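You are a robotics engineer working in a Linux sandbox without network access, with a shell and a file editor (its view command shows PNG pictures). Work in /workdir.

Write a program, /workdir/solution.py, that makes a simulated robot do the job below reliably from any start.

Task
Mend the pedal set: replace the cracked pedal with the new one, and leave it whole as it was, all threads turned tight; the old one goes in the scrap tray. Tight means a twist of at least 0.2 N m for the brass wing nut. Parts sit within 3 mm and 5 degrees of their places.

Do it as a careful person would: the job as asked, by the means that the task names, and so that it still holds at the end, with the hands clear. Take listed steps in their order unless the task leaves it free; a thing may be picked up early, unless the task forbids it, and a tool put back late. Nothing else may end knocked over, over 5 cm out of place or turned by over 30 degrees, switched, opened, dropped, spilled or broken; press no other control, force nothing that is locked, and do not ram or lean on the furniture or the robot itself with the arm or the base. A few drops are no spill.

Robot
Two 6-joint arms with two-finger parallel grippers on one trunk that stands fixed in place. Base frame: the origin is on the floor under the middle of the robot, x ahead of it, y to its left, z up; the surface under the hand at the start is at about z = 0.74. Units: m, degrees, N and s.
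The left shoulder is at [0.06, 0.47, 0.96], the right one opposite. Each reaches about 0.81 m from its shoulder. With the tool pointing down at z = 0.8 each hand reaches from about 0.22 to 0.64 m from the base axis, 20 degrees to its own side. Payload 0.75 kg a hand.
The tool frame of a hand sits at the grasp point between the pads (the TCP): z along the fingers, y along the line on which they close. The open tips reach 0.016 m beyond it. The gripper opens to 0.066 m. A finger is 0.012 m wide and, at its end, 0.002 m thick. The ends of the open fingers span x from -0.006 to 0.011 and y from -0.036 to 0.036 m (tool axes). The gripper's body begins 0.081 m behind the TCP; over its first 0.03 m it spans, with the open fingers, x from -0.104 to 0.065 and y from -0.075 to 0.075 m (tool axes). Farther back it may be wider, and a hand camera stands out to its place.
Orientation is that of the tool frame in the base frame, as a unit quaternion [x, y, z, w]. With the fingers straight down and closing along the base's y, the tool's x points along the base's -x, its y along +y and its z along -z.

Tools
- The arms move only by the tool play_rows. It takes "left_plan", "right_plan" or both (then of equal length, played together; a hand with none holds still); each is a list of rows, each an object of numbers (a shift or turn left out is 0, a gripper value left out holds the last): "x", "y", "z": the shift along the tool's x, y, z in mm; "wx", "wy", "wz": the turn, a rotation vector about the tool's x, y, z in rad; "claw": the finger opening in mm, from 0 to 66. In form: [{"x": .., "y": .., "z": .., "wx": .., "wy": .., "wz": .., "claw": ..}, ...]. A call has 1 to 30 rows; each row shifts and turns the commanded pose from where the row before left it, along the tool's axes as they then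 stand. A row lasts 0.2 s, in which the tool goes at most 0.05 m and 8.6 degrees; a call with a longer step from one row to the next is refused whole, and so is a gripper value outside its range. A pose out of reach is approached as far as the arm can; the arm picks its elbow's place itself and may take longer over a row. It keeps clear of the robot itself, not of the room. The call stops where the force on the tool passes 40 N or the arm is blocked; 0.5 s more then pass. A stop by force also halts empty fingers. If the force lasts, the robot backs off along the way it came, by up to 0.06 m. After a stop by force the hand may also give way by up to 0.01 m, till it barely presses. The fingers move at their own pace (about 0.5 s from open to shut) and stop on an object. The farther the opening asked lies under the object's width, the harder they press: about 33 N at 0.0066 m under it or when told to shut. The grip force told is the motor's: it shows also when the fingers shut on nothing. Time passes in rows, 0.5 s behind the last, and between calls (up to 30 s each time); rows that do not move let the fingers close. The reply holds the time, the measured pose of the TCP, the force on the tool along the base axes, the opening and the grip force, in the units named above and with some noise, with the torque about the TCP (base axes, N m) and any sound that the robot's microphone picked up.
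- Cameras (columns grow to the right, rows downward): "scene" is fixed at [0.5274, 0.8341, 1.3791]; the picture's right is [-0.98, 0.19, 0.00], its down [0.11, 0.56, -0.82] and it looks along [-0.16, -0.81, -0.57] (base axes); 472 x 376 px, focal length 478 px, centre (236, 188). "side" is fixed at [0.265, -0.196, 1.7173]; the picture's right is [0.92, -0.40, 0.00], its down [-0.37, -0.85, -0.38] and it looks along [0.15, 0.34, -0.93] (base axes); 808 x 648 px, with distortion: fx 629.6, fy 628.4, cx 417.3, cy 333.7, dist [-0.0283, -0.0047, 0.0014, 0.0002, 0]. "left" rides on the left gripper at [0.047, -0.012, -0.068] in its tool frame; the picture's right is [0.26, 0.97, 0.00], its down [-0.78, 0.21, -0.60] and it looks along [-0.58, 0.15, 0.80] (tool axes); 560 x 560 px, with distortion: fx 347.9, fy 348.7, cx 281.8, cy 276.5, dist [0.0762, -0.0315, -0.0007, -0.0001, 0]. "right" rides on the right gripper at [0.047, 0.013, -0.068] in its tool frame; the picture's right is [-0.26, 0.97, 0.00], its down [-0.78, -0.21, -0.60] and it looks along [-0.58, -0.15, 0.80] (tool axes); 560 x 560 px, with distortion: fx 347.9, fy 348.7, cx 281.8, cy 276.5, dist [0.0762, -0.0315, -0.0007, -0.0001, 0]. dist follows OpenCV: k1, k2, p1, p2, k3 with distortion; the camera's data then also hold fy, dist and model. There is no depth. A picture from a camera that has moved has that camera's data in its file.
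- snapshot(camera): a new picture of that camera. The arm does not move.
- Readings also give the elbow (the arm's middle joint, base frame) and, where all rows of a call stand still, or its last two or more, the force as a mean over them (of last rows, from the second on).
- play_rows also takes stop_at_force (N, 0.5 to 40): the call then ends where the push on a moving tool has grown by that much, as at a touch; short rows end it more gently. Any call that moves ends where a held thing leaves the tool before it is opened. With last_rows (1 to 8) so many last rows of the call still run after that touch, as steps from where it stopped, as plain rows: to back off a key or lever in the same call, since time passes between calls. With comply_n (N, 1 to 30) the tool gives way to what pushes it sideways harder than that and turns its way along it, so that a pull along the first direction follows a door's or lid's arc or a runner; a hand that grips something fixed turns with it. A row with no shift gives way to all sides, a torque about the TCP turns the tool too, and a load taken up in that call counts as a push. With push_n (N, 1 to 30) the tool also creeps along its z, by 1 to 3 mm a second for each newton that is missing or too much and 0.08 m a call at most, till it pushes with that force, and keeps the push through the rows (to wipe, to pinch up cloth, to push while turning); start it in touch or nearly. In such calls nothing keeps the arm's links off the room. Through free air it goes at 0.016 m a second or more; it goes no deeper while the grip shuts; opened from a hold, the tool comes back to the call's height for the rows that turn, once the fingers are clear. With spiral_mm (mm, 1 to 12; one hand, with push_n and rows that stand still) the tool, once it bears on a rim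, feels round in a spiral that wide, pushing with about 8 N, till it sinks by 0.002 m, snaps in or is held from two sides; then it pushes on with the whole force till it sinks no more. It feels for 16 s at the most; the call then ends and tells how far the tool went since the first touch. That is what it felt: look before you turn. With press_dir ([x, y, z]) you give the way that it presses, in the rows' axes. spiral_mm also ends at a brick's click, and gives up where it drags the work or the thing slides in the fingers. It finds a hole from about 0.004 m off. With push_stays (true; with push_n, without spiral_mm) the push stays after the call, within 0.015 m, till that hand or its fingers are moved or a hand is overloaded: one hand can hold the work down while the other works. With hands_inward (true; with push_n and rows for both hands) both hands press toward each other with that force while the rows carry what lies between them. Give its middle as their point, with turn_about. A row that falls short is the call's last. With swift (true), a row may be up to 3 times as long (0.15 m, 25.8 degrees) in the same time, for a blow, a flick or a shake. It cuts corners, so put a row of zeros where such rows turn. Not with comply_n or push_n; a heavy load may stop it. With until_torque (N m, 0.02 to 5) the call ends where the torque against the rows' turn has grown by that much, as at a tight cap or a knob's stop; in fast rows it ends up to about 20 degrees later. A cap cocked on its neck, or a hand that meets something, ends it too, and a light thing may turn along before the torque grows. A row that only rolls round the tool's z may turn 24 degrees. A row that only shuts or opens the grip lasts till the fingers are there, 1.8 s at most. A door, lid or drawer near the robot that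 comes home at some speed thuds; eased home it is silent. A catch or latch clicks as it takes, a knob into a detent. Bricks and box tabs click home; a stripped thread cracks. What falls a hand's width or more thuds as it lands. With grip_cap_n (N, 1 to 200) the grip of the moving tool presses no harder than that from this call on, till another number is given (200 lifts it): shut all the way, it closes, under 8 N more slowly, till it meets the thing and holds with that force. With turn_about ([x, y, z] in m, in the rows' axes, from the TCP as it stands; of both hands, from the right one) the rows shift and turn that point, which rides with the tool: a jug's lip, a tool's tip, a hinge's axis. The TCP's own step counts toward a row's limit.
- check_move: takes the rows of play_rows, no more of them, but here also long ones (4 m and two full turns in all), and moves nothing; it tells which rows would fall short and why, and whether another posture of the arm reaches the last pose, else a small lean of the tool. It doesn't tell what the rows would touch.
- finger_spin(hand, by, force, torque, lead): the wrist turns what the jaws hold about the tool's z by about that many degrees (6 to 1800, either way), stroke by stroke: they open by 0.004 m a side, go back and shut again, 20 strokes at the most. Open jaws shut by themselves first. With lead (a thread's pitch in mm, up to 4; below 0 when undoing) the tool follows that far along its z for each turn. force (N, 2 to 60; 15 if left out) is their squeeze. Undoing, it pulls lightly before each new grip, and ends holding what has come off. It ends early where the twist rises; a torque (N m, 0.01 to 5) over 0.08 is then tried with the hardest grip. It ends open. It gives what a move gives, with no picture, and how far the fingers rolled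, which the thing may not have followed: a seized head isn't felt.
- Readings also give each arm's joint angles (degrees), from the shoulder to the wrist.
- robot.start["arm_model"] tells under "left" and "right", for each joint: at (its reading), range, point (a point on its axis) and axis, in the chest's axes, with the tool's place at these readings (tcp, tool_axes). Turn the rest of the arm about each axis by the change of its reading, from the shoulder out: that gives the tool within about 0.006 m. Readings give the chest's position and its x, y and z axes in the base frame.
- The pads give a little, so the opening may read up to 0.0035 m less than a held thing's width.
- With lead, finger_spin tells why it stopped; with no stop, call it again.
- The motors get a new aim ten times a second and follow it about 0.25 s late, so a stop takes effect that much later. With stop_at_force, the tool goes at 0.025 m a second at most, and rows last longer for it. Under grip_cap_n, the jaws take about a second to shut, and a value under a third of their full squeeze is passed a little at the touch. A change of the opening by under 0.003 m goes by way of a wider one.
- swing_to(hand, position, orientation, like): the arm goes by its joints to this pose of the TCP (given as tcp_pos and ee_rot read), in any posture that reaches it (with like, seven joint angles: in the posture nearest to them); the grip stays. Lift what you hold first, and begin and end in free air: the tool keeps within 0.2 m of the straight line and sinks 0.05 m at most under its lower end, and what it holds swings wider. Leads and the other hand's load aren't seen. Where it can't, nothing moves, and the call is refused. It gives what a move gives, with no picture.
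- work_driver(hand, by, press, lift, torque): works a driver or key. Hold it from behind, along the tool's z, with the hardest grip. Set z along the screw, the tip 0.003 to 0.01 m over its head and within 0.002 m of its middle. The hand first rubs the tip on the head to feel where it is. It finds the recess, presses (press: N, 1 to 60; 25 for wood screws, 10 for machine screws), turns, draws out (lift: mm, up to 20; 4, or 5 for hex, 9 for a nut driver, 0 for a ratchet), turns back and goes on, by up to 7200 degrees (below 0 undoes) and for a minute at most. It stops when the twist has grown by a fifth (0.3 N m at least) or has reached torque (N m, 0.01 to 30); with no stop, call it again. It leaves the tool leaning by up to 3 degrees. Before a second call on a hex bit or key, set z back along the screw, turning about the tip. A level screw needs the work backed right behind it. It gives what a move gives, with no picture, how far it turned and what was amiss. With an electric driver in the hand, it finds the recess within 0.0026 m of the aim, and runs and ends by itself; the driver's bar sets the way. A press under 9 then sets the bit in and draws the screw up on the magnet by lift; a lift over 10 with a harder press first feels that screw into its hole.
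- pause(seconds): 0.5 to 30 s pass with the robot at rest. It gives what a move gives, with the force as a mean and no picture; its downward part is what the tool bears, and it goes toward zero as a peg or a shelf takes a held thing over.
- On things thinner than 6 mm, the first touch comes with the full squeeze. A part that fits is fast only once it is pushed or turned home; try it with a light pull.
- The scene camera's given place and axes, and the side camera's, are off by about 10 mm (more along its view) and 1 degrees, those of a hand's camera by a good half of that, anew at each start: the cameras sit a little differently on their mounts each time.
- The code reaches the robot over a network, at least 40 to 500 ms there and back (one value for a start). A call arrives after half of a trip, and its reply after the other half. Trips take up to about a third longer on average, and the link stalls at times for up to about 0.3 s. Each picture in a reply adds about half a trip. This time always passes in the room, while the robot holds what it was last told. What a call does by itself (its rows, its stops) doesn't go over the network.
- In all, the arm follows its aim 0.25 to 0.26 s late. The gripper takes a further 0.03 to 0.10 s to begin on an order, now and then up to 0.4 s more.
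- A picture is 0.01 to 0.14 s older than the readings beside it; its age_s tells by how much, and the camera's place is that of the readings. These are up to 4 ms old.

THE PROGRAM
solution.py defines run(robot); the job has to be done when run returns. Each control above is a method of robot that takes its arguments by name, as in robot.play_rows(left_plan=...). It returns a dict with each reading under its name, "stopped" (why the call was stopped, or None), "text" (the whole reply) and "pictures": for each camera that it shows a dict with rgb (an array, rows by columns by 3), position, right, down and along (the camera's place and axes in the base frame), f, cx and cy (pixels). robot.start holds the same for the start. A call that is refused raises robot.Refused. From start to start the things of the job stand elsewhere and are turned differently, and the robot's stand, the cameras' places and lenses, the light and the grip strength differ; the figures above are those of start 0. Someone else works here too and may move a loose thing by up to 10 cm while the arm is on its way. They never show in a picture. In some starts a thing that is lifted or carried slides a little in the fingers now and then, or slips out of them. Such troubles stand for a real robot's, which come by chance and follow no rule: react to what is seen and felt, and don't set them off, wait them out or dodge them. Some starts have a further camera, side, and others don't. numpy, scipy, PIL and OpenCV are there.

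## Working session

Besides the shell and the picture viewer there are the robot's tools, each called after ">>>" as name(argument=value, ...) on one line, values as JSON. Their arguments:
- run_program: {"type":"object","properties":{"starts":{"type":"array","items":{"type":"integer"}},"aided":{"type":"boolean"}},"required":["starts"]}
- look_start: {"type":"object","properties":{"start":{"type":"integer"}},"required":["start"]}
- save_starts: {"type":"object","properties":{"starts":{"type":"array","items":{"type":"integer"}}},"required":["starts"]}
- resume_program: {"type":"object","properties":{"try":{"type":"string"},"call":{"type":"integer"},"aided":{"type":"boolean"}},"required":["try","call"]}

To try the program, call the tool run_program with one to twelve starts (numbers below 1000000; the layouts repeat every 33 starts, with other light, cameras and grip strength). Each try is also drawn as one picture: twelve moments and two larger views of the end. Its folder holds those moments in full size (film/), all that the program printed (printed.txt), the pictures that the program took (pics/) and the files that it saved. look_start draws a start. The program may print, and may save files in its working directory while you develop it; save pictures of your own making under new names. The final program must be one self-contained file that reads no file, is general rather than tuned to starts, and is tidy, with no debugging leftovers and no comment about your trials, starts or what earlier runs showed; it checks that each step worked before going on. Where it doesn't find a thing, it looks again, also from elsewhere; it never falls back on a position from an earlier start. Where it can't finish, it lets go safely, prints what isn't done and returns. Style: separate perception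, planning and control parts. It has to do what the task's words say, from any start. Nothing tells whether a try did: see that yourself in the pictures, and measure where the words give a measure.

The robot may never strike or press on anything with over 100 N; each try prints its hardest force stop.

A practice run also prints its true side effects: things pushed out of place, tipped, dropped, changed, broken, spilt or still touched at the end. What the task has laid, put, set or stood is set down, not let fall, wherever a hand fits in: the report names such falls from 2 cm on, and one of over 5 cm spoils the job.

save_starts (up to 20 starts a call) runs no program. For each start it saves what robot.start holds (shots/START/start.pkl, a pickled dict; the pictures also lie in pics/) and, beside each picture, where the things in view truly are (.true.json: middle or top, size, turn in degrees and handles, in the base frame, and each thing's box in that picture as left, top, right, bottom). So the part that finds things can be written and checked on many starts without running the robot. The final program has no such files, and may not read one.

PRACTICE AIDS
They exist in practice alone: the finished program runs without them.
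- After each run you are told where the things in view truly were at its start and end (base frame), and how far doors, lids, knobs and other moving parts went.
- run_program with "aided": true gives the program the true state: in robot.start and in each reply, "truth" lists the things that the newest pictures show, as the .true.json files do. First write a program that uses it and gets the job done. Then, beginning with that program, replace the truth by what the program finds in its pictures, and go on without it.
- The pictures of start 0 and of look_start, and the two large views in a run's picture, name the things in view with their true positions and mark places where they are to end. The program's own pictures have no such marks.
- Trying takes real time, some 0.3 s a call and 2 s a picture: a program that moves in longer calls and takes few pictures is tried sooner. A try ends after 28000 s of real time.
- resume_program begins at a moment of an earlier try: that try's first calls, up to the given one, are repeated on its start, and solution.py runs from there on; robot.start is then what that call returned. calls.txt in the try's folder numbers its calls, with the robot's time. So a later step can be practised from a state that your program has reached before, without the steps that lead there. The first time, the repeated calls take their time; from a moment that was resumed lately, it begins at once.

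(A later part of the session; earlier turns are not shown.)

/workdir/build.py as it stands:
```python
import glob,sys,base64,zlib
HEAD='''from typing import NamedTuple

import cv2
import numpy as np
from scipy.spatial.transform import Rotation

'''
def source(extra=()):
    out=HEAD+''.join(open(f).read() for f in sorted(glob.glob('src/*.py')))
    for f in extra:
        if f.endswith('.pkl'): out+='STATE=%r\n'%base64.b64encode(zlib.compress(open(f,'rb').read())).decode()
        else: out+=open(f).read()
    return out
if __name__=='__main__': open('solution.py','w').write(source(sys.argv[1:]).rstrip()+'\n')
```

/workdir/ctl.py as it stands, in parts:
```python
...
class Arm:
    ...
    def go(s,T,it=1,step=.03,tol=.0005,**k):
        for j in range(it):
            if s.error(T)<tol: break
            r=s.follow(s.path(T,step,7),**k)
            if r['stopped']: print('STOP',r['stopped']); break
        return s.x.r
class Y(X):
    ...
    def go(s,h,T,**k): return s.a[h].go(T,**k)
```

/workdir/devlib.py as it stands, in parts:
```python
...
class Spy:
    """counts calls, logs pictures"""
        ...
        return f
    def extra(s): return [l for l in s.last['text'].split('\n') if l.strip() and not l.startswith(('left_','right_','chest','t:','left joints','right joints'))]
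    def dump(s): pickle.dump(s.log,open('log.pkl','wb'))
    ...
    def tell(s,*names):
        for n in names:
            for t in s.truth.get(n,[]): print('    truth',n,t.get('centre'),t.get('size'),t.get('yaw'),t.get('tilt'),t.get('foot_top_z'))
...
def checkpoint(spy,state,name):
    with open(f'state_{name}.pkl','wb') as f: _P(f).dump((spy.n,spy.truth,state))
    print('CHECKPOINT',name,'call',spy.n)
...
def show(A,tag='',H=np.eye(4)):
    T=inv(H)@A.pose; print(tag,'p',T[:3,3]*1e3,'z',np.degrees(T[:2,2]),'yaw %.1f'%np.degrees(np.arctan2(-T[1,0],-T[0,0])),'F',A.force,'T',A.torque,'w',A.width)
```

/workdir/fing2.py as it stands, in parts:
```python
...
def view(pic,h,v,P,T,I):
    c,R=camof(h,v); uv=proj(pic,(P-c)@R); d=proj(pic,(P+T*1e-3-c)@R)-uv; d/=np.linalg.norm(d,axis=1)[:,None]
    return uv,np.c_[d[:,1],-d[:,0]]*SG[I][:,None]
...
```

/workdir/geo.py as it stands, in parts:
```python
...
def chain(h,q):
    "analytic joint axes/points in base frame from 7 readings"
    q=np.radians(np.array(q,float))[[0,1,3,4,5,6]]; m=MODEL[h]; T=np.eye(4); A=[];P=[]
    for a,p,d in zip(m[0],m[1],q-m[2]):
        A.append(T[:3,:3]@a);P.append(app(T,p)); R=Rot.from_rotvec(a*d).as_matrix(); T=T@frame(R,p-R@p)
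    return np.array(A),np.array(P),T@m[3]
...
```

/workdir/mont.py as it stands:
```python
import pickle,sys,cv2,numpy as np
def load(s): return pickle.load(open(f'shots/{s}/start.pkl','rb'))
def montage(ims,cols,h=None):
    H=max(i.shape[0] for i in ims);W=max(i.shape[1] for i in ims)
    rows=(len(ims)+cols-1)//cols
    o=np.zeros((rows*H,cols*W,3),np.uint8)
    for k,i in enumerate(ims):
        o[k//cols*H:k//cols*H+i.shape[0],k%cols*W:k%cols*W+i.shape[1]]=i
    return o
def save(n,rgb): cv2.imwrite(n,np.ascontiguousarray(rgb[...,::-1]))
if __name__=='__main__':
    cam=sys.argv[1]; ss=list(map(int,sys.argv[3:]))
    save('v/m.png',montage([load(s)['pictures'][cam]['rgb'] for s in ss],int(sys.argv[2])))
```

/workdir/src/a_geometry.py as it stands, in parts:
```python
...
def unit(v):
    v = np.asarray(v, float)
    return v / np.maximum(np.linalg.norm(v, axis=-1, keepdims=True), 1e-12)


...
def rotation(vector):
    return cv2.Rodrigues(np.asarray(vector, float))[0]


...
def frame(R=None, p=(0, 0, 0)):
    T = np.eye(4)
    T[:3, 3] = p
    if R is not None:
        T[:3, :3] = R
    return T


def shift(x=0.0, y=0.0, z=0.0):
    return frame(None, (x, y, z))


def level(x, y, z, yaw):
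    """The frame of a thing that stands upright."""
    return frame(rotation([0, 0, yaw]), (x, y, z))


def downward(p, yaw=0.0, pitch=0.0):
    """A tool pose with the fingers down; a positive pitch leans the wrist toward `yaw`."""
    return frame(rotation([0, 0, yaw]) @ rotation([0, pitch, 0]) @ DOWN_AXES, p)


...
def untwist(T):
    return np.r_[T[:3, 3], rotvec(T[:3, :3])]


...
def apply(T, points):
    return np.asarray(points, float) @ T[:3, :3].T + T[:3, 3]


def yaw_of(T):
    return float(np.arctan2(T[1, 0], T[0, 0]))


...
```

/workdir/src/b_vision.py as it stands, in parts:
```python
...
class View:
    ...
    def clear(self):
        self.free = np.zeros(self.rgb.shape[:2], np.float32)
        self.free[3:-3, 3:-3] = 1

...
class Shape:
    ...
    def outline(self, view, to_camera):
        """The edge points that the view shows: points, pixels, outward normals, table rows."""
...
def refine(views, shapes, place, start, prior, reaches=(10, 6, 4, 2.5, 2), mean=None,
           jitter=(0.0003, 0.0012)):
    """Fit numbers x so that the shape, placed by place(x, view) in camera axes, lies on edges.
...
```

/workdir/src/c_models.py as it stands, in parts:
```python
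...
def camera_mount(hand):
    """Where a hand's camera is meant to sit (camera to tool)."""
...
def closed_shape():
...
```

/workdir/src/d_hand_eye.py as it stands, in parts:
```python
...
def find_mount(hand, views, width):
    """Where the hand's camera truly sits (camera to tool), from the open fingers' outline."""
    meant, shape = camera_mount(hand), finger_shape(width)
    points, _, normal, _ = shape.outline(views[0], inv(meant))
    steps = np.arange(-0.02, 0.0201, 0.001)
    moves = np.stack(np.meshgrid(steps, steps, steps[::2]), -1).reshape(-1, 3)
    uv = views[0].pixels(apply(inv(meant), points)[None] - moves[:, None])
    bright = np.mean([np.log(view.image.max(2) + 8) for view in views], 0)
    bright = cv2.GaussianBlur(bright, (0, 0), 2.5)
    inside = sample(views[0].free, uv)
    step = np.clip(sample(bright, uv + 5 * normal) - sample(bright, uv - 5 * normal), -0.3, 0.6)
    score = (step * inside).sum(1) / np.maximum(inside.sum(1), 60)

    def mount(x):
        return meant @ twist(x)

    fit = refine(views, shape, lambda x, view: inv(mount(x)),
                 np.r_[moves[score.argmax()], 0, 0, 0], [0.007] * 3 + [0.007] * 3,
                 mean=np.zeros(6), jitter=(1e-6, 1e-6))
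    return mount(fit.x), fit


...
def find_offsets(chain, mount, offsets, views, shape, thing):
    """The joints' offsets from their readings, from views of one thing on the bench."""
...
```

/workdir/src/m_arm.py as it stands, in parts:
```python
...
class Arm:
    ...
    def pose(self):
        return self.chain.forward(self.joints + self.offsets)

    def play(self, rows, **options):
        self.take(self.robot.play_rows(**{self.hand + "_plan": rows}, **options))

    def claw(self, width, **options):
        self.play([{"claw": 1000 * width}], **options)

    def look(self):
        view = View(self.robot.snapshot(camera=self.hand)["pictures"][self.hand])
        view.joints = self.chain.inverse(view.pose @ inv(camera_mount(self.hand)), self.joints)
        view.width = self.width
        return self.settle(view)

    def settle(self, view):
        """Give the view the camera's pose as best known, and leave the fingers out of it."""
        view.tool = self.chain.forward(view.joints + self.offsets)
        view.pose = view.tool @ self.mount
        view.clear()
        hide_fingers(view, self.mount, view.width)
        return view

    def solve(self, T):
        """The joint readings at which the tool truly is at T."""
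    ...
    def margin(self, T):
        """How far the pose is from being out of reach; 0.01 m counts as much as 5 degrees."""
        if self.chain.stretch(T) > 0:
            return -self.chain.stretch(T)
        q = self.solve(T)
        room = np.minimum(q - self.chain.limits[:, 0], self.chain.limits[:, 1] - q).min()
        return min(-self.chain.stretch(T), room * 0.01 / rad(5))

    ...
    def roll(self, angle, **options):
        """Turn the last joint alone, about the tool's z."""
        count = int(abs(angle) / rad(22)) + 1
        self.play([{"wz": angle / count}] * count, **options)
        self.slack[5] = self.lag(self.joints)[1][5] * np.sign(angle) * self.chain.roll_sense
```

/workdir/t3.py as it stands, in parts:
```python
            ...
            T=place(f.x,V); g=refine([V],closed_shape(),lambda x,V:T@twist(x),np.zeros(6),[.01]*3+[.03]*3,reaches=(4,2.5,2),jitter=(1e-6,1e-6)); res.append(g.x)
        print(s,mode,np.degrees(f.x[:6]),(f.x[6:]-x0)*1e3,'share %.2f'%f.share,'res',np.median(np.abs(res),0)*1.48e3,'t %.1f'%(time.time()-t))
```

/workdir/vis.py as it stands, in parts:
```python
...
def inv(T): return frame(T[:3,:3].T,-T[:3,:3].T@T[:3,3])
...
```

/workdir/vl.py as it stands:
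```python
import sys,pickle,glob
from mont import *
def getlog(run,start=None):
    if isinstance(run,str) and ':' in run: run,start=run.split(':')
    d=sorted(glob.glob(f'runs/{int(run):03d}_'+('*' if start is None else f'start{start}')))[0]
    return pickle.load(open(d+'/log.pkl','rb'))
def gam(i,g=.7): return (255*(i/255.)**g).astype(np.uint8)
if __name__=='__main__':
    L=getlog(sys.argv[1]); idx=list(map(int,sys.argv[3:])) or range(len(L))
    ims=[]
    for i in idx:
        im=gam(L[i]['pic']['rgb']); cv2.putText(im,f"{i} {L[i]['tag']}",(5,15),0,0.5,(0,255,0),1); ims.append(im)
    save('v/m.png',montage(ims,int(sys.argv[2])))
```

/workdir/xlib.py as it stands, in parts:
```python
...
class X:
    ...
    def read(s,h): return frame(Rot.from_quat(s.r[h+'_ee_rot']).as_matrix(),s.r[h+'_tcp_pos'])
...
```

```bash
cd /workdir && cat > xl.py <<'E'
def viewpoint(arm, target, distance, yaw, pitch=0.0, lean=0.0):
    R = rotation([0, 0, yaw]) @ rotation([0, pitch, 0]) @ rotation([lean, 0, 0]) @ DOWN_AXES
    return frame(R, np.array(target) - R @ apply(arm.mount, distance * unit([0, -0.18, 1])))
def gaze(A,target,dist,yaw,pitch=0,lean=0,zmin=.87):
    T=viewpoint(A,target,dist,rad(yaw),rad(pitch),rad(lean))
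    if A.margin(T)<.005 or T[2,3]<zmin or apply(T,[0,0,-.1])[0]>.58: print('skip',yaw,pitch,lean,dist,'%.3f'%A.margin(T),T[:3,3]); return None
    A.go(T,step=.04); return A.look()
def calib(A,H,shape):
    c=apply(H,[0,0,.05]); V=[gaze(A,c,*a) for a in ((.3,0,0,0),(.28,70,15,15),(.26,130,25,0),(.3,-70,15,-15),(.26,-130,25,0),(.26,0,20,0))]; V=[v for v in V if v]
    A.mount,f=find_mount(A.hand,V,A.width); print('mount',untwist(inv(camera_mount(A.hand))@A.mount)*1e3,f.share)
    V=[A.settle(v) for v in V]; A.offsets,H,f=find_offsets(A.chain,A.mount,A.offsets,V,shape,H); print('offsets',np.degrees(A.offsets),np.degrees(f.spread[:6]),f.shares,H[:3,3])
    return H
def relocate(A,V,shape,H,reaches=(12,8,5,3,2)):
    f=refine(V,shape,lambda x,v:inv(v.pose)@H@level(x[0],x[1],0,x[2]),np.zeros(3),[.01,.01,.05],reaches=reaches); print('  moved',f.x*1e3,'share %.2f'%f.share,f.count)
    return H@level(f.x[0],f.x[1],0,f.x[2])
def best(A,poses): return max(poses,key=A.margin)
def unscrew(A,H,k):
    u,v=STUDS[k]; yaw=min((0,np.pi),key=lambda y:abs(A.solve(H@downward([u,v,.1],y))[5]+A.chain.roll_sense*-np.pi/2))
    P=lambda z: H@downward([u,v,z],yaw)
    A.go(P(.17)); A.claw(.046); A.go(P(.125),.001); H=relocate(A,[A.look()],closed_shape(),H); A.go(P(.100),.0007,step=.01); z=.0925; A.go(P(z),.0005,step=.003)
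    for i in range(20):
        A.claw(0); p0=apply(inv(H),A.pose[:3,3])*1e3; w=A.width
        A.roll(-np.pi); p1=apply(inv(H),A.pose[:3,3])*1e3; p2=p1
        if i>=11:
            A.play([{'z':-5}]*2); p2=apply(inv(H),A.pose[:3,3])*1e3
        print(i,p0,p1,p2,w)
        if p2[2]-p1[2]>5: break
        if i>=11: A.play([{'z':5}]*2)
        A.claw(.046); A.roll(np.pi); z+=.0005; A.go(P(z),.001)
    A.go(shift(z=.05)@A.pose); A.look()
    return H
def put(A,T,width):
    A.go(shift(z=max(.03,A.pose[2,3]-T[2,3]))@T); A.go(shift(z=.012)@T,.001); A.go(T,step=.003); show(A,'put'); A.go(shift(z=-.004)@T,step=.003); show(A,'put'); A.claw(width); A.go(shift(z=.08)@T)
E
cat > e.py <<'E'
def run(robot):
    R=Spy(robot); A=Arm(R,'left'); B=Arm(R,'right')
    try:
        B.go(downward([.3,-.3,1.0]))
        H=calib(A,R.T('housing cover'),closed_shape())
        for k in (0,1):
            H=unscrew(A,H,k); R.tell('brass wing nut')
            T=A.pose; put(A,downward([.285,.33+.06*k,BENCH+.0135],yaw_of(T)+np.pi),.046); A.look(); R.tell('brass wing nut','housing cover')
            A.go(shift(z=.1)@A.pose)
        A.claw(.066)
        H=relocate(A,[gaze(A,apply(H,[0,0,.05]),.25,0,10)],closed_shape(),H)
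        checkpoint(R,(A,B,H),'nuts_off')
        G=min([H@downward([0,0,.092],y) for y in (0,np.pi)],key=lambda T:abs(A.solve(T)[5]))
        A.go(shift(z=.05)@G,.001); A.look(); A.go(G,.0005,step=.01); A.claw(0); show(A,'cover',H); A.look()
        for z in (.01,.02,.035,.06,.1):
            A.go(shift(z=z)@G,.001,step=.005); show(A,'lift',H)
        A.look(); R.tell('housing cover','pedal housing')
        checkpoint(R,(A,B,H,G),'cover_up')
        R.snapshot(camera='scene'); R.snapshot(camera='side'); print({k:v for k,v in R.truth.items() if 'hammer' not in k})
    finally: R.dump()
E
python3 build.py xl.py devlib.py e.py
```

```text
(no output)
```

>>> run_program(starts=[28], aided=true)

```text
start 28: the program ran to its end; ended at 494 s after 392 calls; force stops 7, the hardest at 53 N; side effects: none; picture: runs/010_start28/film.png
truly, at the start (base frame, m): pedal housing middle [0.453, 0.217, 0.783], turned -91.0 degrees; left pedal middle [0.424, 0.284, 0.779], turned -91.0 degrees; middle pedal middle [0.423, 0.217, 0.779], turned -91.0 degrees; new pedal middle [0.381, -0.015, 0.75], turned 78.0 degrees; housing cover middle [0.453, 0.217, 0.815], turned -91.0 degrees; brass wing nut middle [0.472, 0.309, 0.822], turned -91.0 degrees; brass wing nut middle [0.47, 0.125, 0.822], turned -91.0 degrees; cracked pedal middle [0.422, 0.151, 0.779], turned -91.0 degrees; brass scrap top [0.427, -0.202, 0.744], turned -90.0 degrees; felt hammer head middle [0.339, 0.565, 0.779], turned -90.0 degrees; scrap tray middle [0.427, -0.202, 0.754], turned -90.0 degrees; hammer rest rail middle [0.432, 0.492, 0.748], turned -1.0 degrees; felt hammer head middle [0.339, 0.597, 0.779], turned -90.0 degrees; felt hammer head middle [0.339, 0.629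, 0.779], turned -90.0 degrees; felt hammer head middle [0.339, 0.661, 0.779], turned -90.0 degrees; head rack middle [0.335, 0.645, 0.761], turned -90.0 degrees
truly, at the end (base frame, m): pedal housing middle [0.424, 0.272, 0.783], turned -90.0 degrees; left pedal middle [0.394, 0.339, 0.779], turned -90.0 degrees; middle pedal middle [0.395, 0.271, 0.779], turned -90.0 degrees; new pedal middle [0.381, -0.015, 0.75], turned 78.0 degrees; housing cover middle [0.425, 0.272, 0.815], turned -90.0 degrees; brass wing nut middle [0.442, 0.365, 0.822], turned -93.0 degrees; brass wing nut middle [0.443, 0.181, 0.822], turned -90.0 degrees; cracked pedal middle [0.395, 0.205, 0.779], turned -89.0 degrees; brass scrap top [0.427, -0.202, 0.744], turned -90.0 degrees; white mailer left inner wall middle [0.355, -0.393, 0.741], turned to 0.0 degrees (shut 90.0, open 0.0); white mailer left wall top middle [0.355, -0.425, 0.741], turned to 0.0 degrees (shut 90.0, open 0.0); scrap tray middle [0.427, -0.202, 0.754], turned -90.0 degrees; leaflet middle [0.747, 0.133, 0.873], turned -94.0 degrees; white mailer left outer wall middle [0.355, -0.457, 0.741], turned to -0.0 degrees (shut 90.0, open 0.0); white mailer left front ear middle [0.268, -0.464, 0.741], turned to -0.0 degrees (shut 90.0, open 0.0); hammer rest rail middle [0.432, 0.492, 0.748], turned -1.0 degrees
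truly, parts that move: white mailer left inner wall turns from 90 (shut) to 0 (open) degrees: 0 at the start, 0 to 0 on the way, 0 at the end; white mailer left wall top turns from 90 (shut) to 0 (open) degrees: 0 at the start, 0 to 0 on the way, 0 at the end; white mailer left outer wall turns from 90 (shut) to 0 (open) degrees: -0 at the start, -0 to -0 on the way, -0 at the end; white mailer left back ear turns from 90 (shut) to 0 (open) degrees: 0 at the start, 0 to 0 on the way, 0 at the end; white mailer front wall turns from 90 (shut) to 0 (open) degrees: 0 at the start, 0 to 0 on the way, 0 at the end; white mailer left front ear turns from 90 (shut) to 0 (open) degrees: -0 at the start, -0 to -0 on the way, -0 at the end
: [0.812, 0.831]}, {'name': 'brass wing nut', 'centre': [0.443, 0.181, 0.822], 'size': [0.038, 0.014, 0.019], 'yaw': -90.0, 'tilt': 0, 'foot_top_z': [0.812, 0.831]}], 'cracked pedal': [{'name': 'cracked pedal', 'centre': [0.395, 0.205, 0.779], 'size': [0.051, 0.246, 0.021], 'yaw': -89.0, 'tilt': 0, 'foot_top_z': [0.769, 0.79]}], 'brass scrap': [{'name': 'brass scrap', 'top': [0.427, -0.202, 0.744], 'size': [0.089, 0.294], 'yaw': -90.0}], 'scrap tray': [{'name': 'scrap tray', 'centre': [0.427, -0.202, 0.754], 'size': [0.095, 0.3, 0.028], 'yaw': -90.0, 'tilt': 0, 'foot_top_z': [0.74, 0.768]}], 'head rack': [{'name': 'head rack', 'centre': [0.335, 0.645, 0.761], 'size': [0.21, 0.095, 0.042], 'yaw': -90.0, 'tilt': 0, 'foot_top_z': [0.74, 0.782]}], 'white mailer left inner wall': [{'name': 'white mailer left inner wall', 'centre': [0.355, -0.393, 0.741], 'handles': [[0.355, -0.373, 0.741]], 'moves': 'turns', 'axis': [1.0, 0.0, 0.0], 'pivot': [0.355, -0.422, 0.741], 'now': 0.0, 'shut_open': [90.0, 0.0]}], 'white mailer left wall top': [{'name': 'white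 mailer left wall top', 'centre': [0.355, -0.425, 0.741], 'moves': 'turns', 'axis': [1.0, 0.0, 0.0], 'pivot': [0.355, -0.429, 0.741], 'now': 0.0, 'shut_open': [90.0, 0.0]}], 'white mailer left outer wall': [{'name': 'white mailer left outer wall', 'centre': [0.355, -0.457, 0.741], 'moves': 'turns', 'axis': [1.0, 0.0, 0.0], 'pivot': [0.355, -0.487, 0.741], 'now': -0.0, 'shut_open': [90.0, 0.0]}], 'white mailer left back ear': [{'name': 'white mailer left back ear', 'centre': [0.442, -0.464, 0.741], 'handles': [[0.438, -0.443, 0.741]], 'moves': 'turns', 'axis': [1.0, 0.0, 0.0], 'pivot': [0.444, -0.49, 0.741], 'now': 0.0, 'shut_open': [90.0, 0.0]}], 'white mailer front wall': [{'name': 'white mailer front wall', 'centre': [0.267, -0.58, 0.741], 'moves': 'turns', 'axis': [0.0, 1.0, 0.0], 'pivot': [0.296, -0.58, 0.741], 'now': 0.0, 'shut_open': [90.0, 0.0]}], 'white mailer': [{'name': 'white mailer', 'centre': [0.355, -0.58, 0.741], 'size': [0.186, 0.118, 0.003], 'yaw': -90.0, 'tilt': 0, 'foot_top_z': [0.74, 0.743]}], 'leaflet': [{'name': 'leaflet', 'centre': [0.747, 0.133, 0.873], 'size': [0.42, 0.193, 0.265], 'yaw': -94.0, 'tilt': 0, 'foot_top_z': [0.74, 1.005]}], 'white mailer left front ear': [{'name': 'white mailer left front ear', 'centre': [0.268, -0.464, 0.741], 'handles': [[0.272, -0.443, 0.741]], 'moves': 'turns', 'axis': [1.0, 0.0, 0.0], 'pivot': [0.266, -0.49, 0.741], 'now': -0.0, 'shut_open': [90.0, 0.0]}]}
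```

```bash
cd /workdir && head -c 7000 runs/010_start28/printed.txt | cut -c1-220
```

```text
skip 70 15 15 0.28 -0.007 [0.51 0.17 0.98]
mount [20.77  9.47 18.08  1.12 -2.59  1.85] 0.10588235294117647
offsets [-0.   -0.49 -0.67 -2.09  3.74 -3.89] [0.4  0.1  0.16 0.09 0.14 0.17] [0.3374233128834356, 0.16216216216216217, 0.6687116564417178, 0.1893939393939394, 0.47019867549668876] [0.46 0.23 0.74]
  moved [ 3.11  0.04 73.98] share 0.08 10
0 [-90.05  14.69  95.19] [-93.26  15.03  94.94] [-93.26  15.03  94.94] 0.0128
1 [-92.3   16.41  94.85] [-106.85   28.07   94.7 ] [-106.85   28.07   94.7 ] 0.0045
  [47] stops so far: 1, the hardest at 40 N stopped in row 1 (left hand): the force on the tool passed its limit at 40 N (the readings are from after the stop); the commanded pose is now the measured one
  [48] stops so far: 1, the hardest at 40 N
  [49] stops so far: 1, the hardest at 40 N
2 [-95.77  18.86  96.12] [-95.43  19.14  96.09] [-95.43  19.14  96.09] 0.0
  [50] stops so far: 1, the hardest at 40 N
  [51] stops so far: 1, the hardest at 40 N
  [52] stops so far: 1, the hardest at 40 N
  [53] stops so far: 1, the hardest at 40 N
  [54] stops so far: 1, the hardest at 40 N
  [55] stops so far: 1, the hardest at 40 N
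  [56] stops so far: 1, the hardest at 40 N
  [57] stops so far: 1, the hardest at 40 N
  [58] stops so far: 1, the hardest at 40 N
3 [-83.68  15.19  95.32] [-86.    21.72  95.25] [-86.    21.72  95.25] 0.0
  [59] stops so far: 1, the hardest at 40 N
  [60] stops so far: 1, the hardest at 40 N
  [61] stops so far: 1, the hardest at 40 N
  [62] stops so far: 1, the hardest at 40 N
  [63] stops so far: 1, the hardest at 40 N
  [64] stops so far: 1, the hardest at 40 N
  [65] stops so far: 2, the hardest at 41 N stopped in row 1 (left hand): the force on the tool passed its limit at 41 N (the readings are from after the stop); the commanded pose is now the measured one
  [66] stops so far: 2, the hardest at 41 N
  [67] stops so far: 2, the hardest at 41 N
4 [-97.86  16.04  96.19] [-97.84  15.62  96.19] [-97.84  15.62  96.19] 0.0002
  [68] stops so far: 2, the hardest at 41 N
  [69] stops so far: 2, the hardest at 41 N
  [70] stops so far: 2, the hardest at 41 N
  [71] stops so far: 2, the hardest at 41 N
  [72] stops so far: 2, the hardest at 41 N
  [73] stops so far: 2, the hardest at 41 N
  [74] stops so far: 2, the hardest at 41 N
  [75] stops so far: 2, the hardest at 41 N
  [76] stops so far: 2, the hardest at 41 N
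5 [-83.82  16.12  95.48] [-83.61  20.37  95.42] [-83.61  20.37  95.42] 0.0
  [77] stops so far: 2, the hardest at 41 N
  [78] stops so far: 2, the hardest at 41 N
  [79] stops so far: 2, the hardest at 41 N
  [80] stops so far: 2, the hardest at 41 N
  [81] stops so far: 2, the hardest at 41 N
  [82] stops so far: 2, the hardest at 41 N
  [83] stops so far: 2, the hardest at 41 N
  [84] stops so far: 2, the hardest at 41 N
  [85] stops so far: 2, the hardest at 41 N
6 [-89.29  12.66  95.24] [-92.42  18.06  95.11] [-92.42  18.06  95.11] 0.0
  [86] stops so far: 2, the hardest at 41 N
  [87] stops so far: 2, the hardest at 41 N
  [88] stops so far: 2, the hardest at 41 N
  [89] stops so far: 2, the hardest at 41 N
  [90] stops so far: 2, the hardest at 41 N
  [91] stops so far: 2, the hardest at 41 N
  [92] stops so far: 2, the hardest at 41 N
  [93] stops so far: 2, the hardest at 41 N
  [94] stops so far: 2, the hardest at 41 N
7 [-94.5   17.41  95.31] [-102.91   22.5    95.15] [-102.91   22.5    95.15] 0.0001
  [95] stops so far: 2, the hardest at 41 N
  [96] stops so far: 2, the hardest at 41 N
  [97] stops so far: 2, the hardest at 41 N
  [98] stops so far: 2, the hardest at 41 N
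  [99] stops so far: 2, the hardest at 41 N
  [100] stops so far: 2, the hardest at 41 N
  [101] stops so far: 2, the hardest at 41 N
  [102] stops so far: 2, the hardest at 41 N
  [103] stops so far: 2, the hardest at 41 N
8 [-92.16  13.96  95.35] [-95.38  17.9   95.32] [-95.38  17.9   95.32] 0.0001
  [104] stops so far: 2, the hardest at 41 N
  [105] stops so far: 2, the hardest at 41 N
  [106] stops so far: 2, the hardest at 41 N
  [107] stops so far: 2, the hardest at 41 N
  [108] stops so far: 2, the hardest at 41 N
  [109] stops so far: 2, the hardest at 41 N
  [110] stops so far: 2, the hardest at 41 N
  [111] stops so far: 2, the hardest at 41 N
  [112] stops so far: 2, the hardest at 41 N
9 [-94.31  16.3   95.7 ] [-93.37  15.85  95.48] [-93.37  15.85  95.48] 0.0
  [113] stops so far: 2, the hardest at 41 N
  [114] stops so far: 2, the hardest at 41 N
  [115] stops so far: 2, the hardest at 41 N
  [116] stops so far: 2, the hardest at 41 N
  [117] stops so far: 2, the hardest at 41 N
  [118] stops so far: 2, the hardest at 41 N
  [119] stops so far: 2, the hardest at 41 N
  [120] stops so far: 2, the hardest at 41 N
  [121] stops so far: 2, the hardest at 41 N
10 [-93.56  17.77  95.54] [-94.58  16.71  95.56] [-94.58  16.71  95.56] 0.0
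  [122] stops so far: 2, the hardest at 41 N
  [123] stops so far: 2, the hardest at 41 N
  [124] stops so far: 2, the hardest at 41 N
  [125] stops so far: 2, the hardest at 41 N
  [126] stops so far: 2, the hardest at 41 N
  [127] stops so far: 2, the hardest at 41 N
  [128] stops so far: 2, the hardest at 41 N
  [129] stops so far: 2, the hardest at 41 N
  [130] stops so far: 2, the hardest at 41 N
  [131] stops so far: 2, the hardest at 41 N
11 [-93.    19.16  96.79] [-91.69  20.05  97.27] [-92.73  16.16  98.17] 0.0001
  [132] stops so far: 2, the hardest at 41 N
  [133] stops so far: 2, the hardest at 41 N
  [134] stops so far: 2, the hardest at 41 N
  [135] stops so far: 2, the hardest at 41 N
  [136] stops so far: 2, the hardest at 41 N
  [137] stops so far: 2, the hardest at 41 N
  [138] stops so far: 2, the hardest at 41 N
  [139] stops so far: 2, the hardest at 41 N
  [140] stops so far: 2, the hardest at 41 N
  [141] stops so far: 2, the hardest at 41 N
12 [-92.51  18.55 100.66] [-91.06  20.24 100.47] [-92.7   16.7  104.99] 0.0002
  [142] stops so far: 2, the hardest at 41 N
  [143] stops so far: 2, the hardest at 41 N
  [144] stops so far: 2, the hardest at 41 N
  [145] stops so far: 2, the hardest at 41 N
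  [146] stops so far: 2, the hardest at 41 N
  [147] stops so far: 2, the hardest at 41 N
  [148] stops so far: 2, the hardest at 41 N
  [149] stops so far: 2, the hardest at 41 N
  [150] stops so far: 2, the hardest at 41 N
  [151] stops so far: 2, the hardest at 41 N
  [152] stops so far: 2, the hardest at 41 N
13 [-92.79  16.98  98.25] [-91.95  18.03  99.2 ] [-92.4   16.45 108.03] 0.0001
  [153] stops so far: 2, the hardest at 41 N
    truth brass wing nut [0.437, 0.367, 0.822] [0.038, 0.014, 0.019] -93.0 0 [0.812, 0.831]
    truth brass wing nut [0.441, 0.183, 0.822] [0.038, 0.014, 0.019] -89.0 0 [0.812, 0.831]
  [155] stops so far: 2, the hardest at 41 N
  [156] stops so far: 3, the hardest at 53 N stopped in row 5 (left hand): the force on the tool passed its limit at 53 N (the readings are from after the stop); the commanded pose is now the measured one
  [157] stops so far: 3, the hardest at 53 N
pu
```

View /workdir/runs/010_start28/film.png

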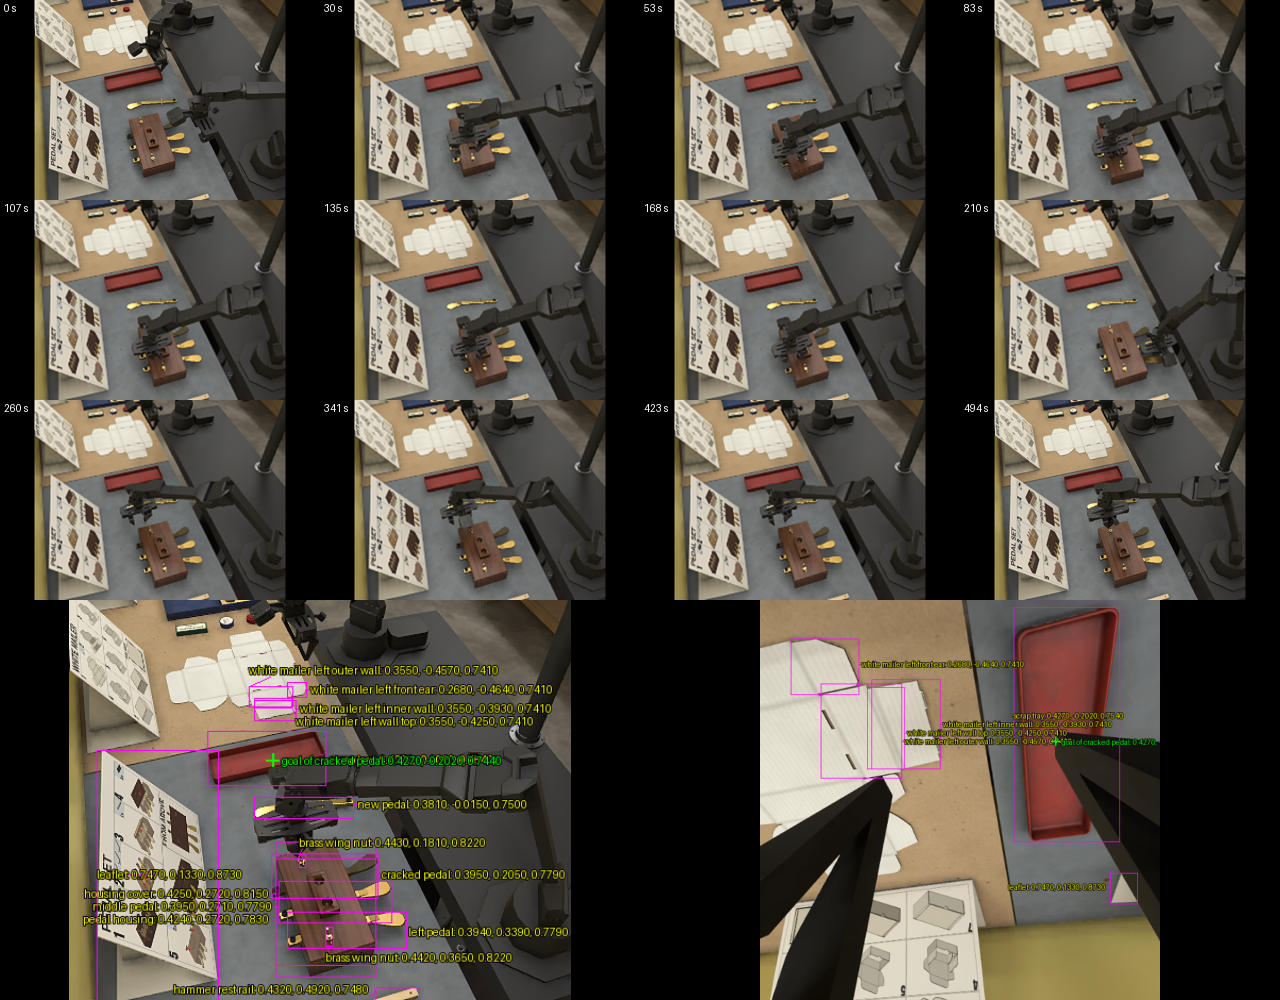

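```bash
cd /workdir && python3 - <<'E'
p='src/d_hand_eye.py'; s=open(p).read()
s=s.replace('''    points, _, normal, _ = shape.outline(views[0], inv(meant))
''','''    for view in views:
        view.clear()
    points, _, normal, _ = shape.outline(views[0], inv(meant))
''')
open(p,'w').write(s)
p='devlib.py'; s=open(p).read()
s=s.replace("'left joints','right joints'))]","'left joints','right joints','stops so far'))]")
open(p,'w').write(s)
p='xl.py'; s=open(p).read()
s=s.replace("f.shares,H[:3,3])\n","np.array(f.shares),H[:3,3]); assert f.share>.7\n").replace("f.count)\n","f.count); assert f.share>.6\n").replace("print(i,p0,p1,p2,w)","print(i,p0,p1,p2,w); assert w>.01")
open(p,'w').write(s)
p='e.py'; s=open(p).read()
s=s.replace("print({k:v for k,v in R.truth.items() if 'hammer' not in k})","print(list(R.truth))")
open(p,'w').write(s)
E
python3 build.py xl.py devlib.py e.py
```

```text
(no output)
```

>>> run_program(starts=[28], aided=true)

```text
start 28: the program ran to its end; ended at 407 s after 330 calls; force stops 2, the hardest at 48 N; side effects: pedal cover is still touched; picture: runs/011_start28/film.png
truly, at the start (base frame, m): pedal housing middle [0.453, 0.217, 0.783], turned -91.0 degrees; left pedal middle [0.424, 0.284, 0.779], turned -91.0 degrees; middle pedal middle [0.423, 0.217, 0.779], turned -91.0 degrees; new pedal middle [0.381, -0.015, 0.75], turned 78.0 degrees; housing cover middle [0.453, 0.217, 0.815], turned -91.0 degrees; brass wing nut middle [0.472, 0.309, 0.822], turned -91.0 degrees; brass wing nut middle [0.47, 0.125, 0.822], turned -91.0 degrees; cracked pedal middle [0.422, 0.151, 0.779], turned -91.0 degrees; brass scrap top [0.427, -0.202, 0.744], turned -90.0 degrees; felt hammer head middle [0.339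, 0.565, 0.779], turned -90.0 degrees; scrap tray middle [0.427, -0.202, 0.754], turned -90.0 degrees; hammer rest rail middle [0.432, 0.492, 0.748], turned -1.0 degrees; felt hammer head middle [0.339, 0.597, 0.779], turned -90.0 degrees; felt hammer head middle [0.339, 0.629, 0.779], turned -90.0 degrees; felt hammer head middle [0.339, 0.661, 0.779], turned -90.0 degrees; head rack middle [0.335, 0.645, 0.761], turned -90.0 degrees
truly, at the end (base frame, m): pedal housing middle [0.451, 0.218, 0.783], turned -91.0 degrees; left pedal middle [0.422, 0.284, 0.779], turned -91.0 degrees; middle pedal middle [0.421, 0.218, 0.779], turned -91.0 degrees; new pedal middle [0.381, -0.015, 0.75], turned 78.0 degrees; keeper bar middle [0.469, 0.217, 0.79], turned -91.0 degrees; housing cover middle [0.451, 0.218, 0.919], turned -91.0 degrees; brass wing nut middle [0.284, 0.327, 0.749], turned -113.0 degrees; brass wing nut middle [0.287, 0.387, 0.749], turned -113.0 degrees; cracked pedal middle [0.421, 0.152, 0.779], turned -91.0 degrees; brass scrap top [0.427, -0.202, 0.744], turned -90.0 degrees; white mailer left inner wall middle [0.355, -0.393, 0.741], turned to 0.0 degrees (shut 90.0, open 0.0); white mailer left wall top middle [0.355, -0.425, 0.741], turned to 0.0 degrees (shut 90.0, open 0.0); scrap tray middle [0.427, -0.202, 0.754], turned -90.0 degrees; white mailer left front ear middle [0.268, -0.464, 0.741], turned to -0.0 degrees (shut 90.0, open 0.0); white mailer left outer wall middle [0.355, -0.457, 0.741], turned to -0.0 degrees (shut 90.0, open 0.0); leaflet middle [0.747, 0.133, 0.873], turned -94.0 degrees
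truly, parts that move: white mailer left inner wall turns from 90 (shut) to 0 (open) degrees: 0 at the start, 0 to 0 on the way, 0 at the end; white mailer left wall top turns from 90 (shut) to 0 (open) degrees: 0 at the start, 0 to 0 on the way, 0 at the end; white mailer left outer wall turns from 90 (shut) to 0 (open) degrees: -0 at the start, -0 to -0 on the way, -0 at the end; white mailer left back ear turns from 90 (shut) to 0 (open) degrees: 0 at the start, 0 to 0 on the way, 0 at the end; white mailer front wall turns from 90 (shut) to 0 (open) degrees: 0 at the start, 0 to 0 on the way, 0 at the end; white mailer left front ear turns from 90 (shut) to 0 (open) degrees: -0 at the start, -0 to -0 on the way, -0 at the end
.27 17.09 98.35] [93.5  17.01 98.55] [93.5  17.01 98.55] 0.0122
10 [91.87 17.32 99.47] [93.18 17.12 99.76] [93.18 17.12 99.76] 0.0118
11 [91.17 17.39 97.85] [93.62 16.98 98.32] [93.59 12.24 98.24] 0.0122
12 [92.68 14.64 98.17] [93.08 15.03 98.46] [ 92.27  14.15 100.77] 0.0119
13 [91.98 15.93 99.58] [ 93.69  16.11 100.23] [ 91.66  16.12 107.54] 0.012
    truth brass wing nut [0.284, 0.327, 0.749] [0.038, 0.014, 0.019] -113.0 0 [0.74, 0.759]
    truth brass wing nut [0.469, 0.129, 0.888] [0.038, 0.014, 0.019] -113.0 0 [0.879, 0.898]
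put p [287.3  388.75 758.88] z [ 0.74 -0.18] yaw 89.6 F [-5.3  2.1 22.4] T [ 0.13  0.27 -0.02] w 0.0121
  [291] stopped in row 4 (left hand): the force on the tool passed its limit at 45 N (the readings are from after the stop); the commanded pose is now the measured one
put p [287.06 388.38 756.17] z [ 0.65 -0.28] yaw 89.6 F [-1.5  0.8  0.6] T [-0.08 -0.09  0.01] w 0.012
    truth brass wing nut [0.284, 0.327, 0.749] [0.038, 0.014, 0.019] -113.0 0 [0.74, 0.759]
    truth brass wing nut [0.287, 0.387, 0.749] [0.038, 0.014, 0.019] -113.0 0 [0.74, 0.759]
    truth housing cover [0.451, 0.218, 0.815] [0.25, 0.135, 0.038] -91.0 0 [0.796, 0.834]
  moved [ 1.03 -1.04 -7.34] share 0.96 141
CHECKPOINT nuts_off call 298
cover p [ 0.5  -1.58 89.82] z [ 0.12 -0.29] yaw 0.2 F [ 9.4 -4.4  0.2] T [ 0.08  0.26 -0.01] w 0.0418
lift p [  0.12  -0.32 103.34] z [0.09 0.05] yaw 0.1 F [-9.7  5.2 -1.2] T [0.13 0.17 0.14] w 0.0418
lift p [ -0.14  -0.36 111.26] z [-0.17 -0.03] yaw -0.1 F [ 8.9 -8.7 -9. ] T [-0.04  0.19  0.23] w 0.0418
lift p [ -0.63  -0.33 126.84] z [ 0.12 -0.01] yaw -0.0 F [ 0.4 -0.5 -1.6] T [ 0.02 -0.09 -0.09] w 0.0418
lift p [  0.63  -0.68 151.96] z [0.   0.11] yaw 0.3 F [-2.5  3.  -1.1] T [ 0.   -0.09 -0.07] w 0.0418
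lift p [  0.34  -1.03 193.48] z [-0.06  0.14] yaw -0.0 F [-9.7  5.7 -4.8] T [-0.04 -0.08 -0.12] w 0.0418
    truth housing cover [0.451, 0.218, 0.919] [0.25, 0.135, 0.038] -91.0 0 [0.9, 0.938]
    truth pedal housing [0.451, 0.218, 0.783] [0.25, 0.136, 0.086] -91.0 0 [0.74, 0.825]
CHECKPOINT cover_up call 328
['pedal housing', 'left pedal', 'middle pedal', 'new pedal', 'housing cover', 'brass wing nut', 'cracked pedal', 'brass scrap', 'felt hammer head', 'scrap tray', 'hammer rest rail', 'head rack', 'white mailer left inner wall', 'white mailer left wall top', 'white mailer left outer wall', 'white mailer left back ear', 'white mailer front wall', 'white mailer', 'leaflet', 'white mailer left front ear', 'keeper bar']
```

```bash
cd /workdir && head -n 46 runs/011_start28/printed.txt | cut -c1-200; python3 -c "
from vl import *
for i,e in enumerate(getlog(11)): print(i,e['n'],e['cam'],end='; ')"; python3 vl.py 11 3 5 6 7 12 13 14
```

```text
skip 70 15 15 0.28 -0.007 [0.51 0.17 0.98]
mount [ 1.06 -1.01  3.68  4.89  4.09  0.16] 0.9736842105263158
offsets [ 0.    0.08 -0.08 -1.84  0.49 -1.1 ] [0.4  0.08 0.13 0.05 0.07 0.12] [0.96 0.96 0.91 0.97 0.97] [0.45 0.22 0.74]
  moved [ 0.22 -0.51 -1.93] share 0.91 127
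0 [-92.56  17.78  91.99] [-91.34  17.87  92.46] [-91.34  17.87  92.46] 0.0127
1 [-92.46  17.88  92.48] [-91.95  17.56  93.06] [-91.95  17.56  93.06] 0.0128
2 [-91.25  17.77  93.25] [-93.16  17.94  93.46] [-93.16  17.94  93.46] 0.0128
3 [-93.08  16.49  93.69] [-91.87  16.61  94.09] [-91.87  16.61  94.09] 0.0126
4 [-90.76  16.92  94.38] [-94.19  16.99  94.91] [-94.19  16.99  94.91] 0.013
5 [-92.69  17.55  94.46] [-92.69  17.56  94.86] [-92.69  17.56  94.86] 0.0129
6 [-91.49  17.67  95.85] [-93.2   17.63  96.04] [-93.2   17.63  96.04] 0.0128
7 [-92.5   18.17  95.36] [-92.2   18.21  95.8 ] [-92.2   18.21  95.8 ] 0.0125
8 [-92.39  18.18  96.97] [-92.69  18.3   97.29] [-92.69  18.3   97.29] 0.0125
9 [-92.49  17.55  96.54] [-92.78  17.64  96.84] [-92.78  17.64  96.84] 0.0125
10 [-92.8   16.88  97.07] [-92.4   16.97  97.46] [-92.4   16.97  97.46] 0.0125
11 [-91.49  17.19  97.96] [-94.09  17.17  98.18] [-94.71  14.88  98.6 ] 0.012
12 [-92.1   15.99  97.36] [-95.1   16.32  97.36] [-95.34  15.35 100.87] 0.012
13 [-91.45  17.11  99.17] [-95.78  17.56  99.8 ] [-94.73  19.07 110.06] 0.0123
    truth brass wing nut [0.474, 0.308, 0.887] [0.038, 0.014, 0.019] -113.0 1 [0.878, 0.897]
    truth brass wing nut [0.47, 0.126, 0.822] [0.038, 0.014, 0.019] -90.0 0 [0.812, 0.831]
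put p [284.43 330.51 757.39] z [-0.09  0.16] yaw 90.0 F [-6.1  4.4 21.3] T [ 0.08  0.29 -0.09] w 0.0123
  [146] stopped in row 3 (left hand): the force on the tool passed its limit at 48 N (the readings are from after the stop); the commanded pose is now the measured one
put p [284.24 330.4  756.19] z [-0.09  0.32] yaw 90.0 F [-2.8  3.2  2.1] T [-0.15 -0.06 -0.06] w 0.0123
    truth brass wing nut [0.284, 0.327, 0.749] [0.038, 0.014, 0.019] -113.0 0 [0.74, 0.759]
    truth brass wing nut [0.47, 0.126, 0.822] [0.038, 0.014, 0.019] -90.0 0 [0.812, 0.831]
    truth housing cover [0.453, 0.218, 0.815] [0.25, 0.135, 0.038] -90.0 0 [0.796, 0.834]
  moved [-1.28  0.53  6.05] share 1.00 30
0 [92.03 18.37 95.06] [91.83 18.39 95.48] [91.83 18.39 95.48] 0.0127
1 [91.21 18.18 95.67] [91.   18.19 96.07] [91.   18.19 96.07] 0.0127
2 [92.4  18.09 93.36] [92.1  18.29 93.77] [92.1  18.29 93.77] 0.0119
3 [92.82 18.17 93.94] [91.31 18.27 94.36] [91.31 18.27 94.36] 0.0121
4 [91.72 17.68 93.66] [92.72 17.59 94.26] [92.72 17.59 94.26] 0.0119
5 [91.1  17.1  93.59] [93.73 16.9  94.06] [93.73 16.9  94.06] 0.012
6 [93.1  18.31 96.88] [91.49 18.31 97.28] [91.49 18.31 97.28] 0.0121
7 [92.1  18.28 96.55] [92.02 18.09 96.86] [92.02 18.09 96.86] 0.0121
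8 [91.9  18.41 96.08] [92.5  18.31 96.58] [92.5  18.31 96.58] 0.0117
9 [91.27 17.09 98.35] [93.5  17.01 98.55] [93.5  17.01 98.55] 0.0122
10 [91.87 17.32 99.47] [93.18 17.12 99.76] [93.18 17.12 99.76] 0.0118
11 [91.17 17.39 97.85] [93.62 16.98 98.32] [93.59 12.24 98.24] 0.0122
12 [92.68 14.64 98.17] [93.08 15.03 98.46] [ 92.27  14.15 100.77] 0.0119
13 [91.98 15.93 99.58] [ 93.69  16.11 100.23] [ 91.66  16.12 107.54] 0.012
    truth brass wing nut [0.284, 0.327, 0.749] [0.038, 0.014, 0.019] -113.0 0 [0.74, 0.759]
    truth brass wing nut [0.469, 0.129, 0.888] [0.038, 0.014, 0.019] -113.0 0 [0.879, 0.898]
put p [287.3  388.75 758.88] z [ 0.74 -0.18] yaw 89.6 F [-5.3  2.1 22.4] T [ 0.13  0.27 -0.02] w 0.0121
  [291] stopped in row 4 (left hand): the force on the tool passed its limit at 45 N (the readings are from after the stop); the commanded pose is now the measured one
put p [287.06 388.38 756.17] z [ 0.65 -0.28] yaw 89.6 F [-1.5  0.8  0.6] T [-0.08 -0.09  0.01] w 0.012
0 3 left; 1 5 left; 2 8 left; 3 10 left; 4 12 left; 5 20 left; 6 141 left; 7 149 left; 8 159 left; 9 283 left; 10 294 left; 11 298 left; 12 300 left; 13 307 left; 14 328 left; 15 329 scene; 16 330 side; 
```

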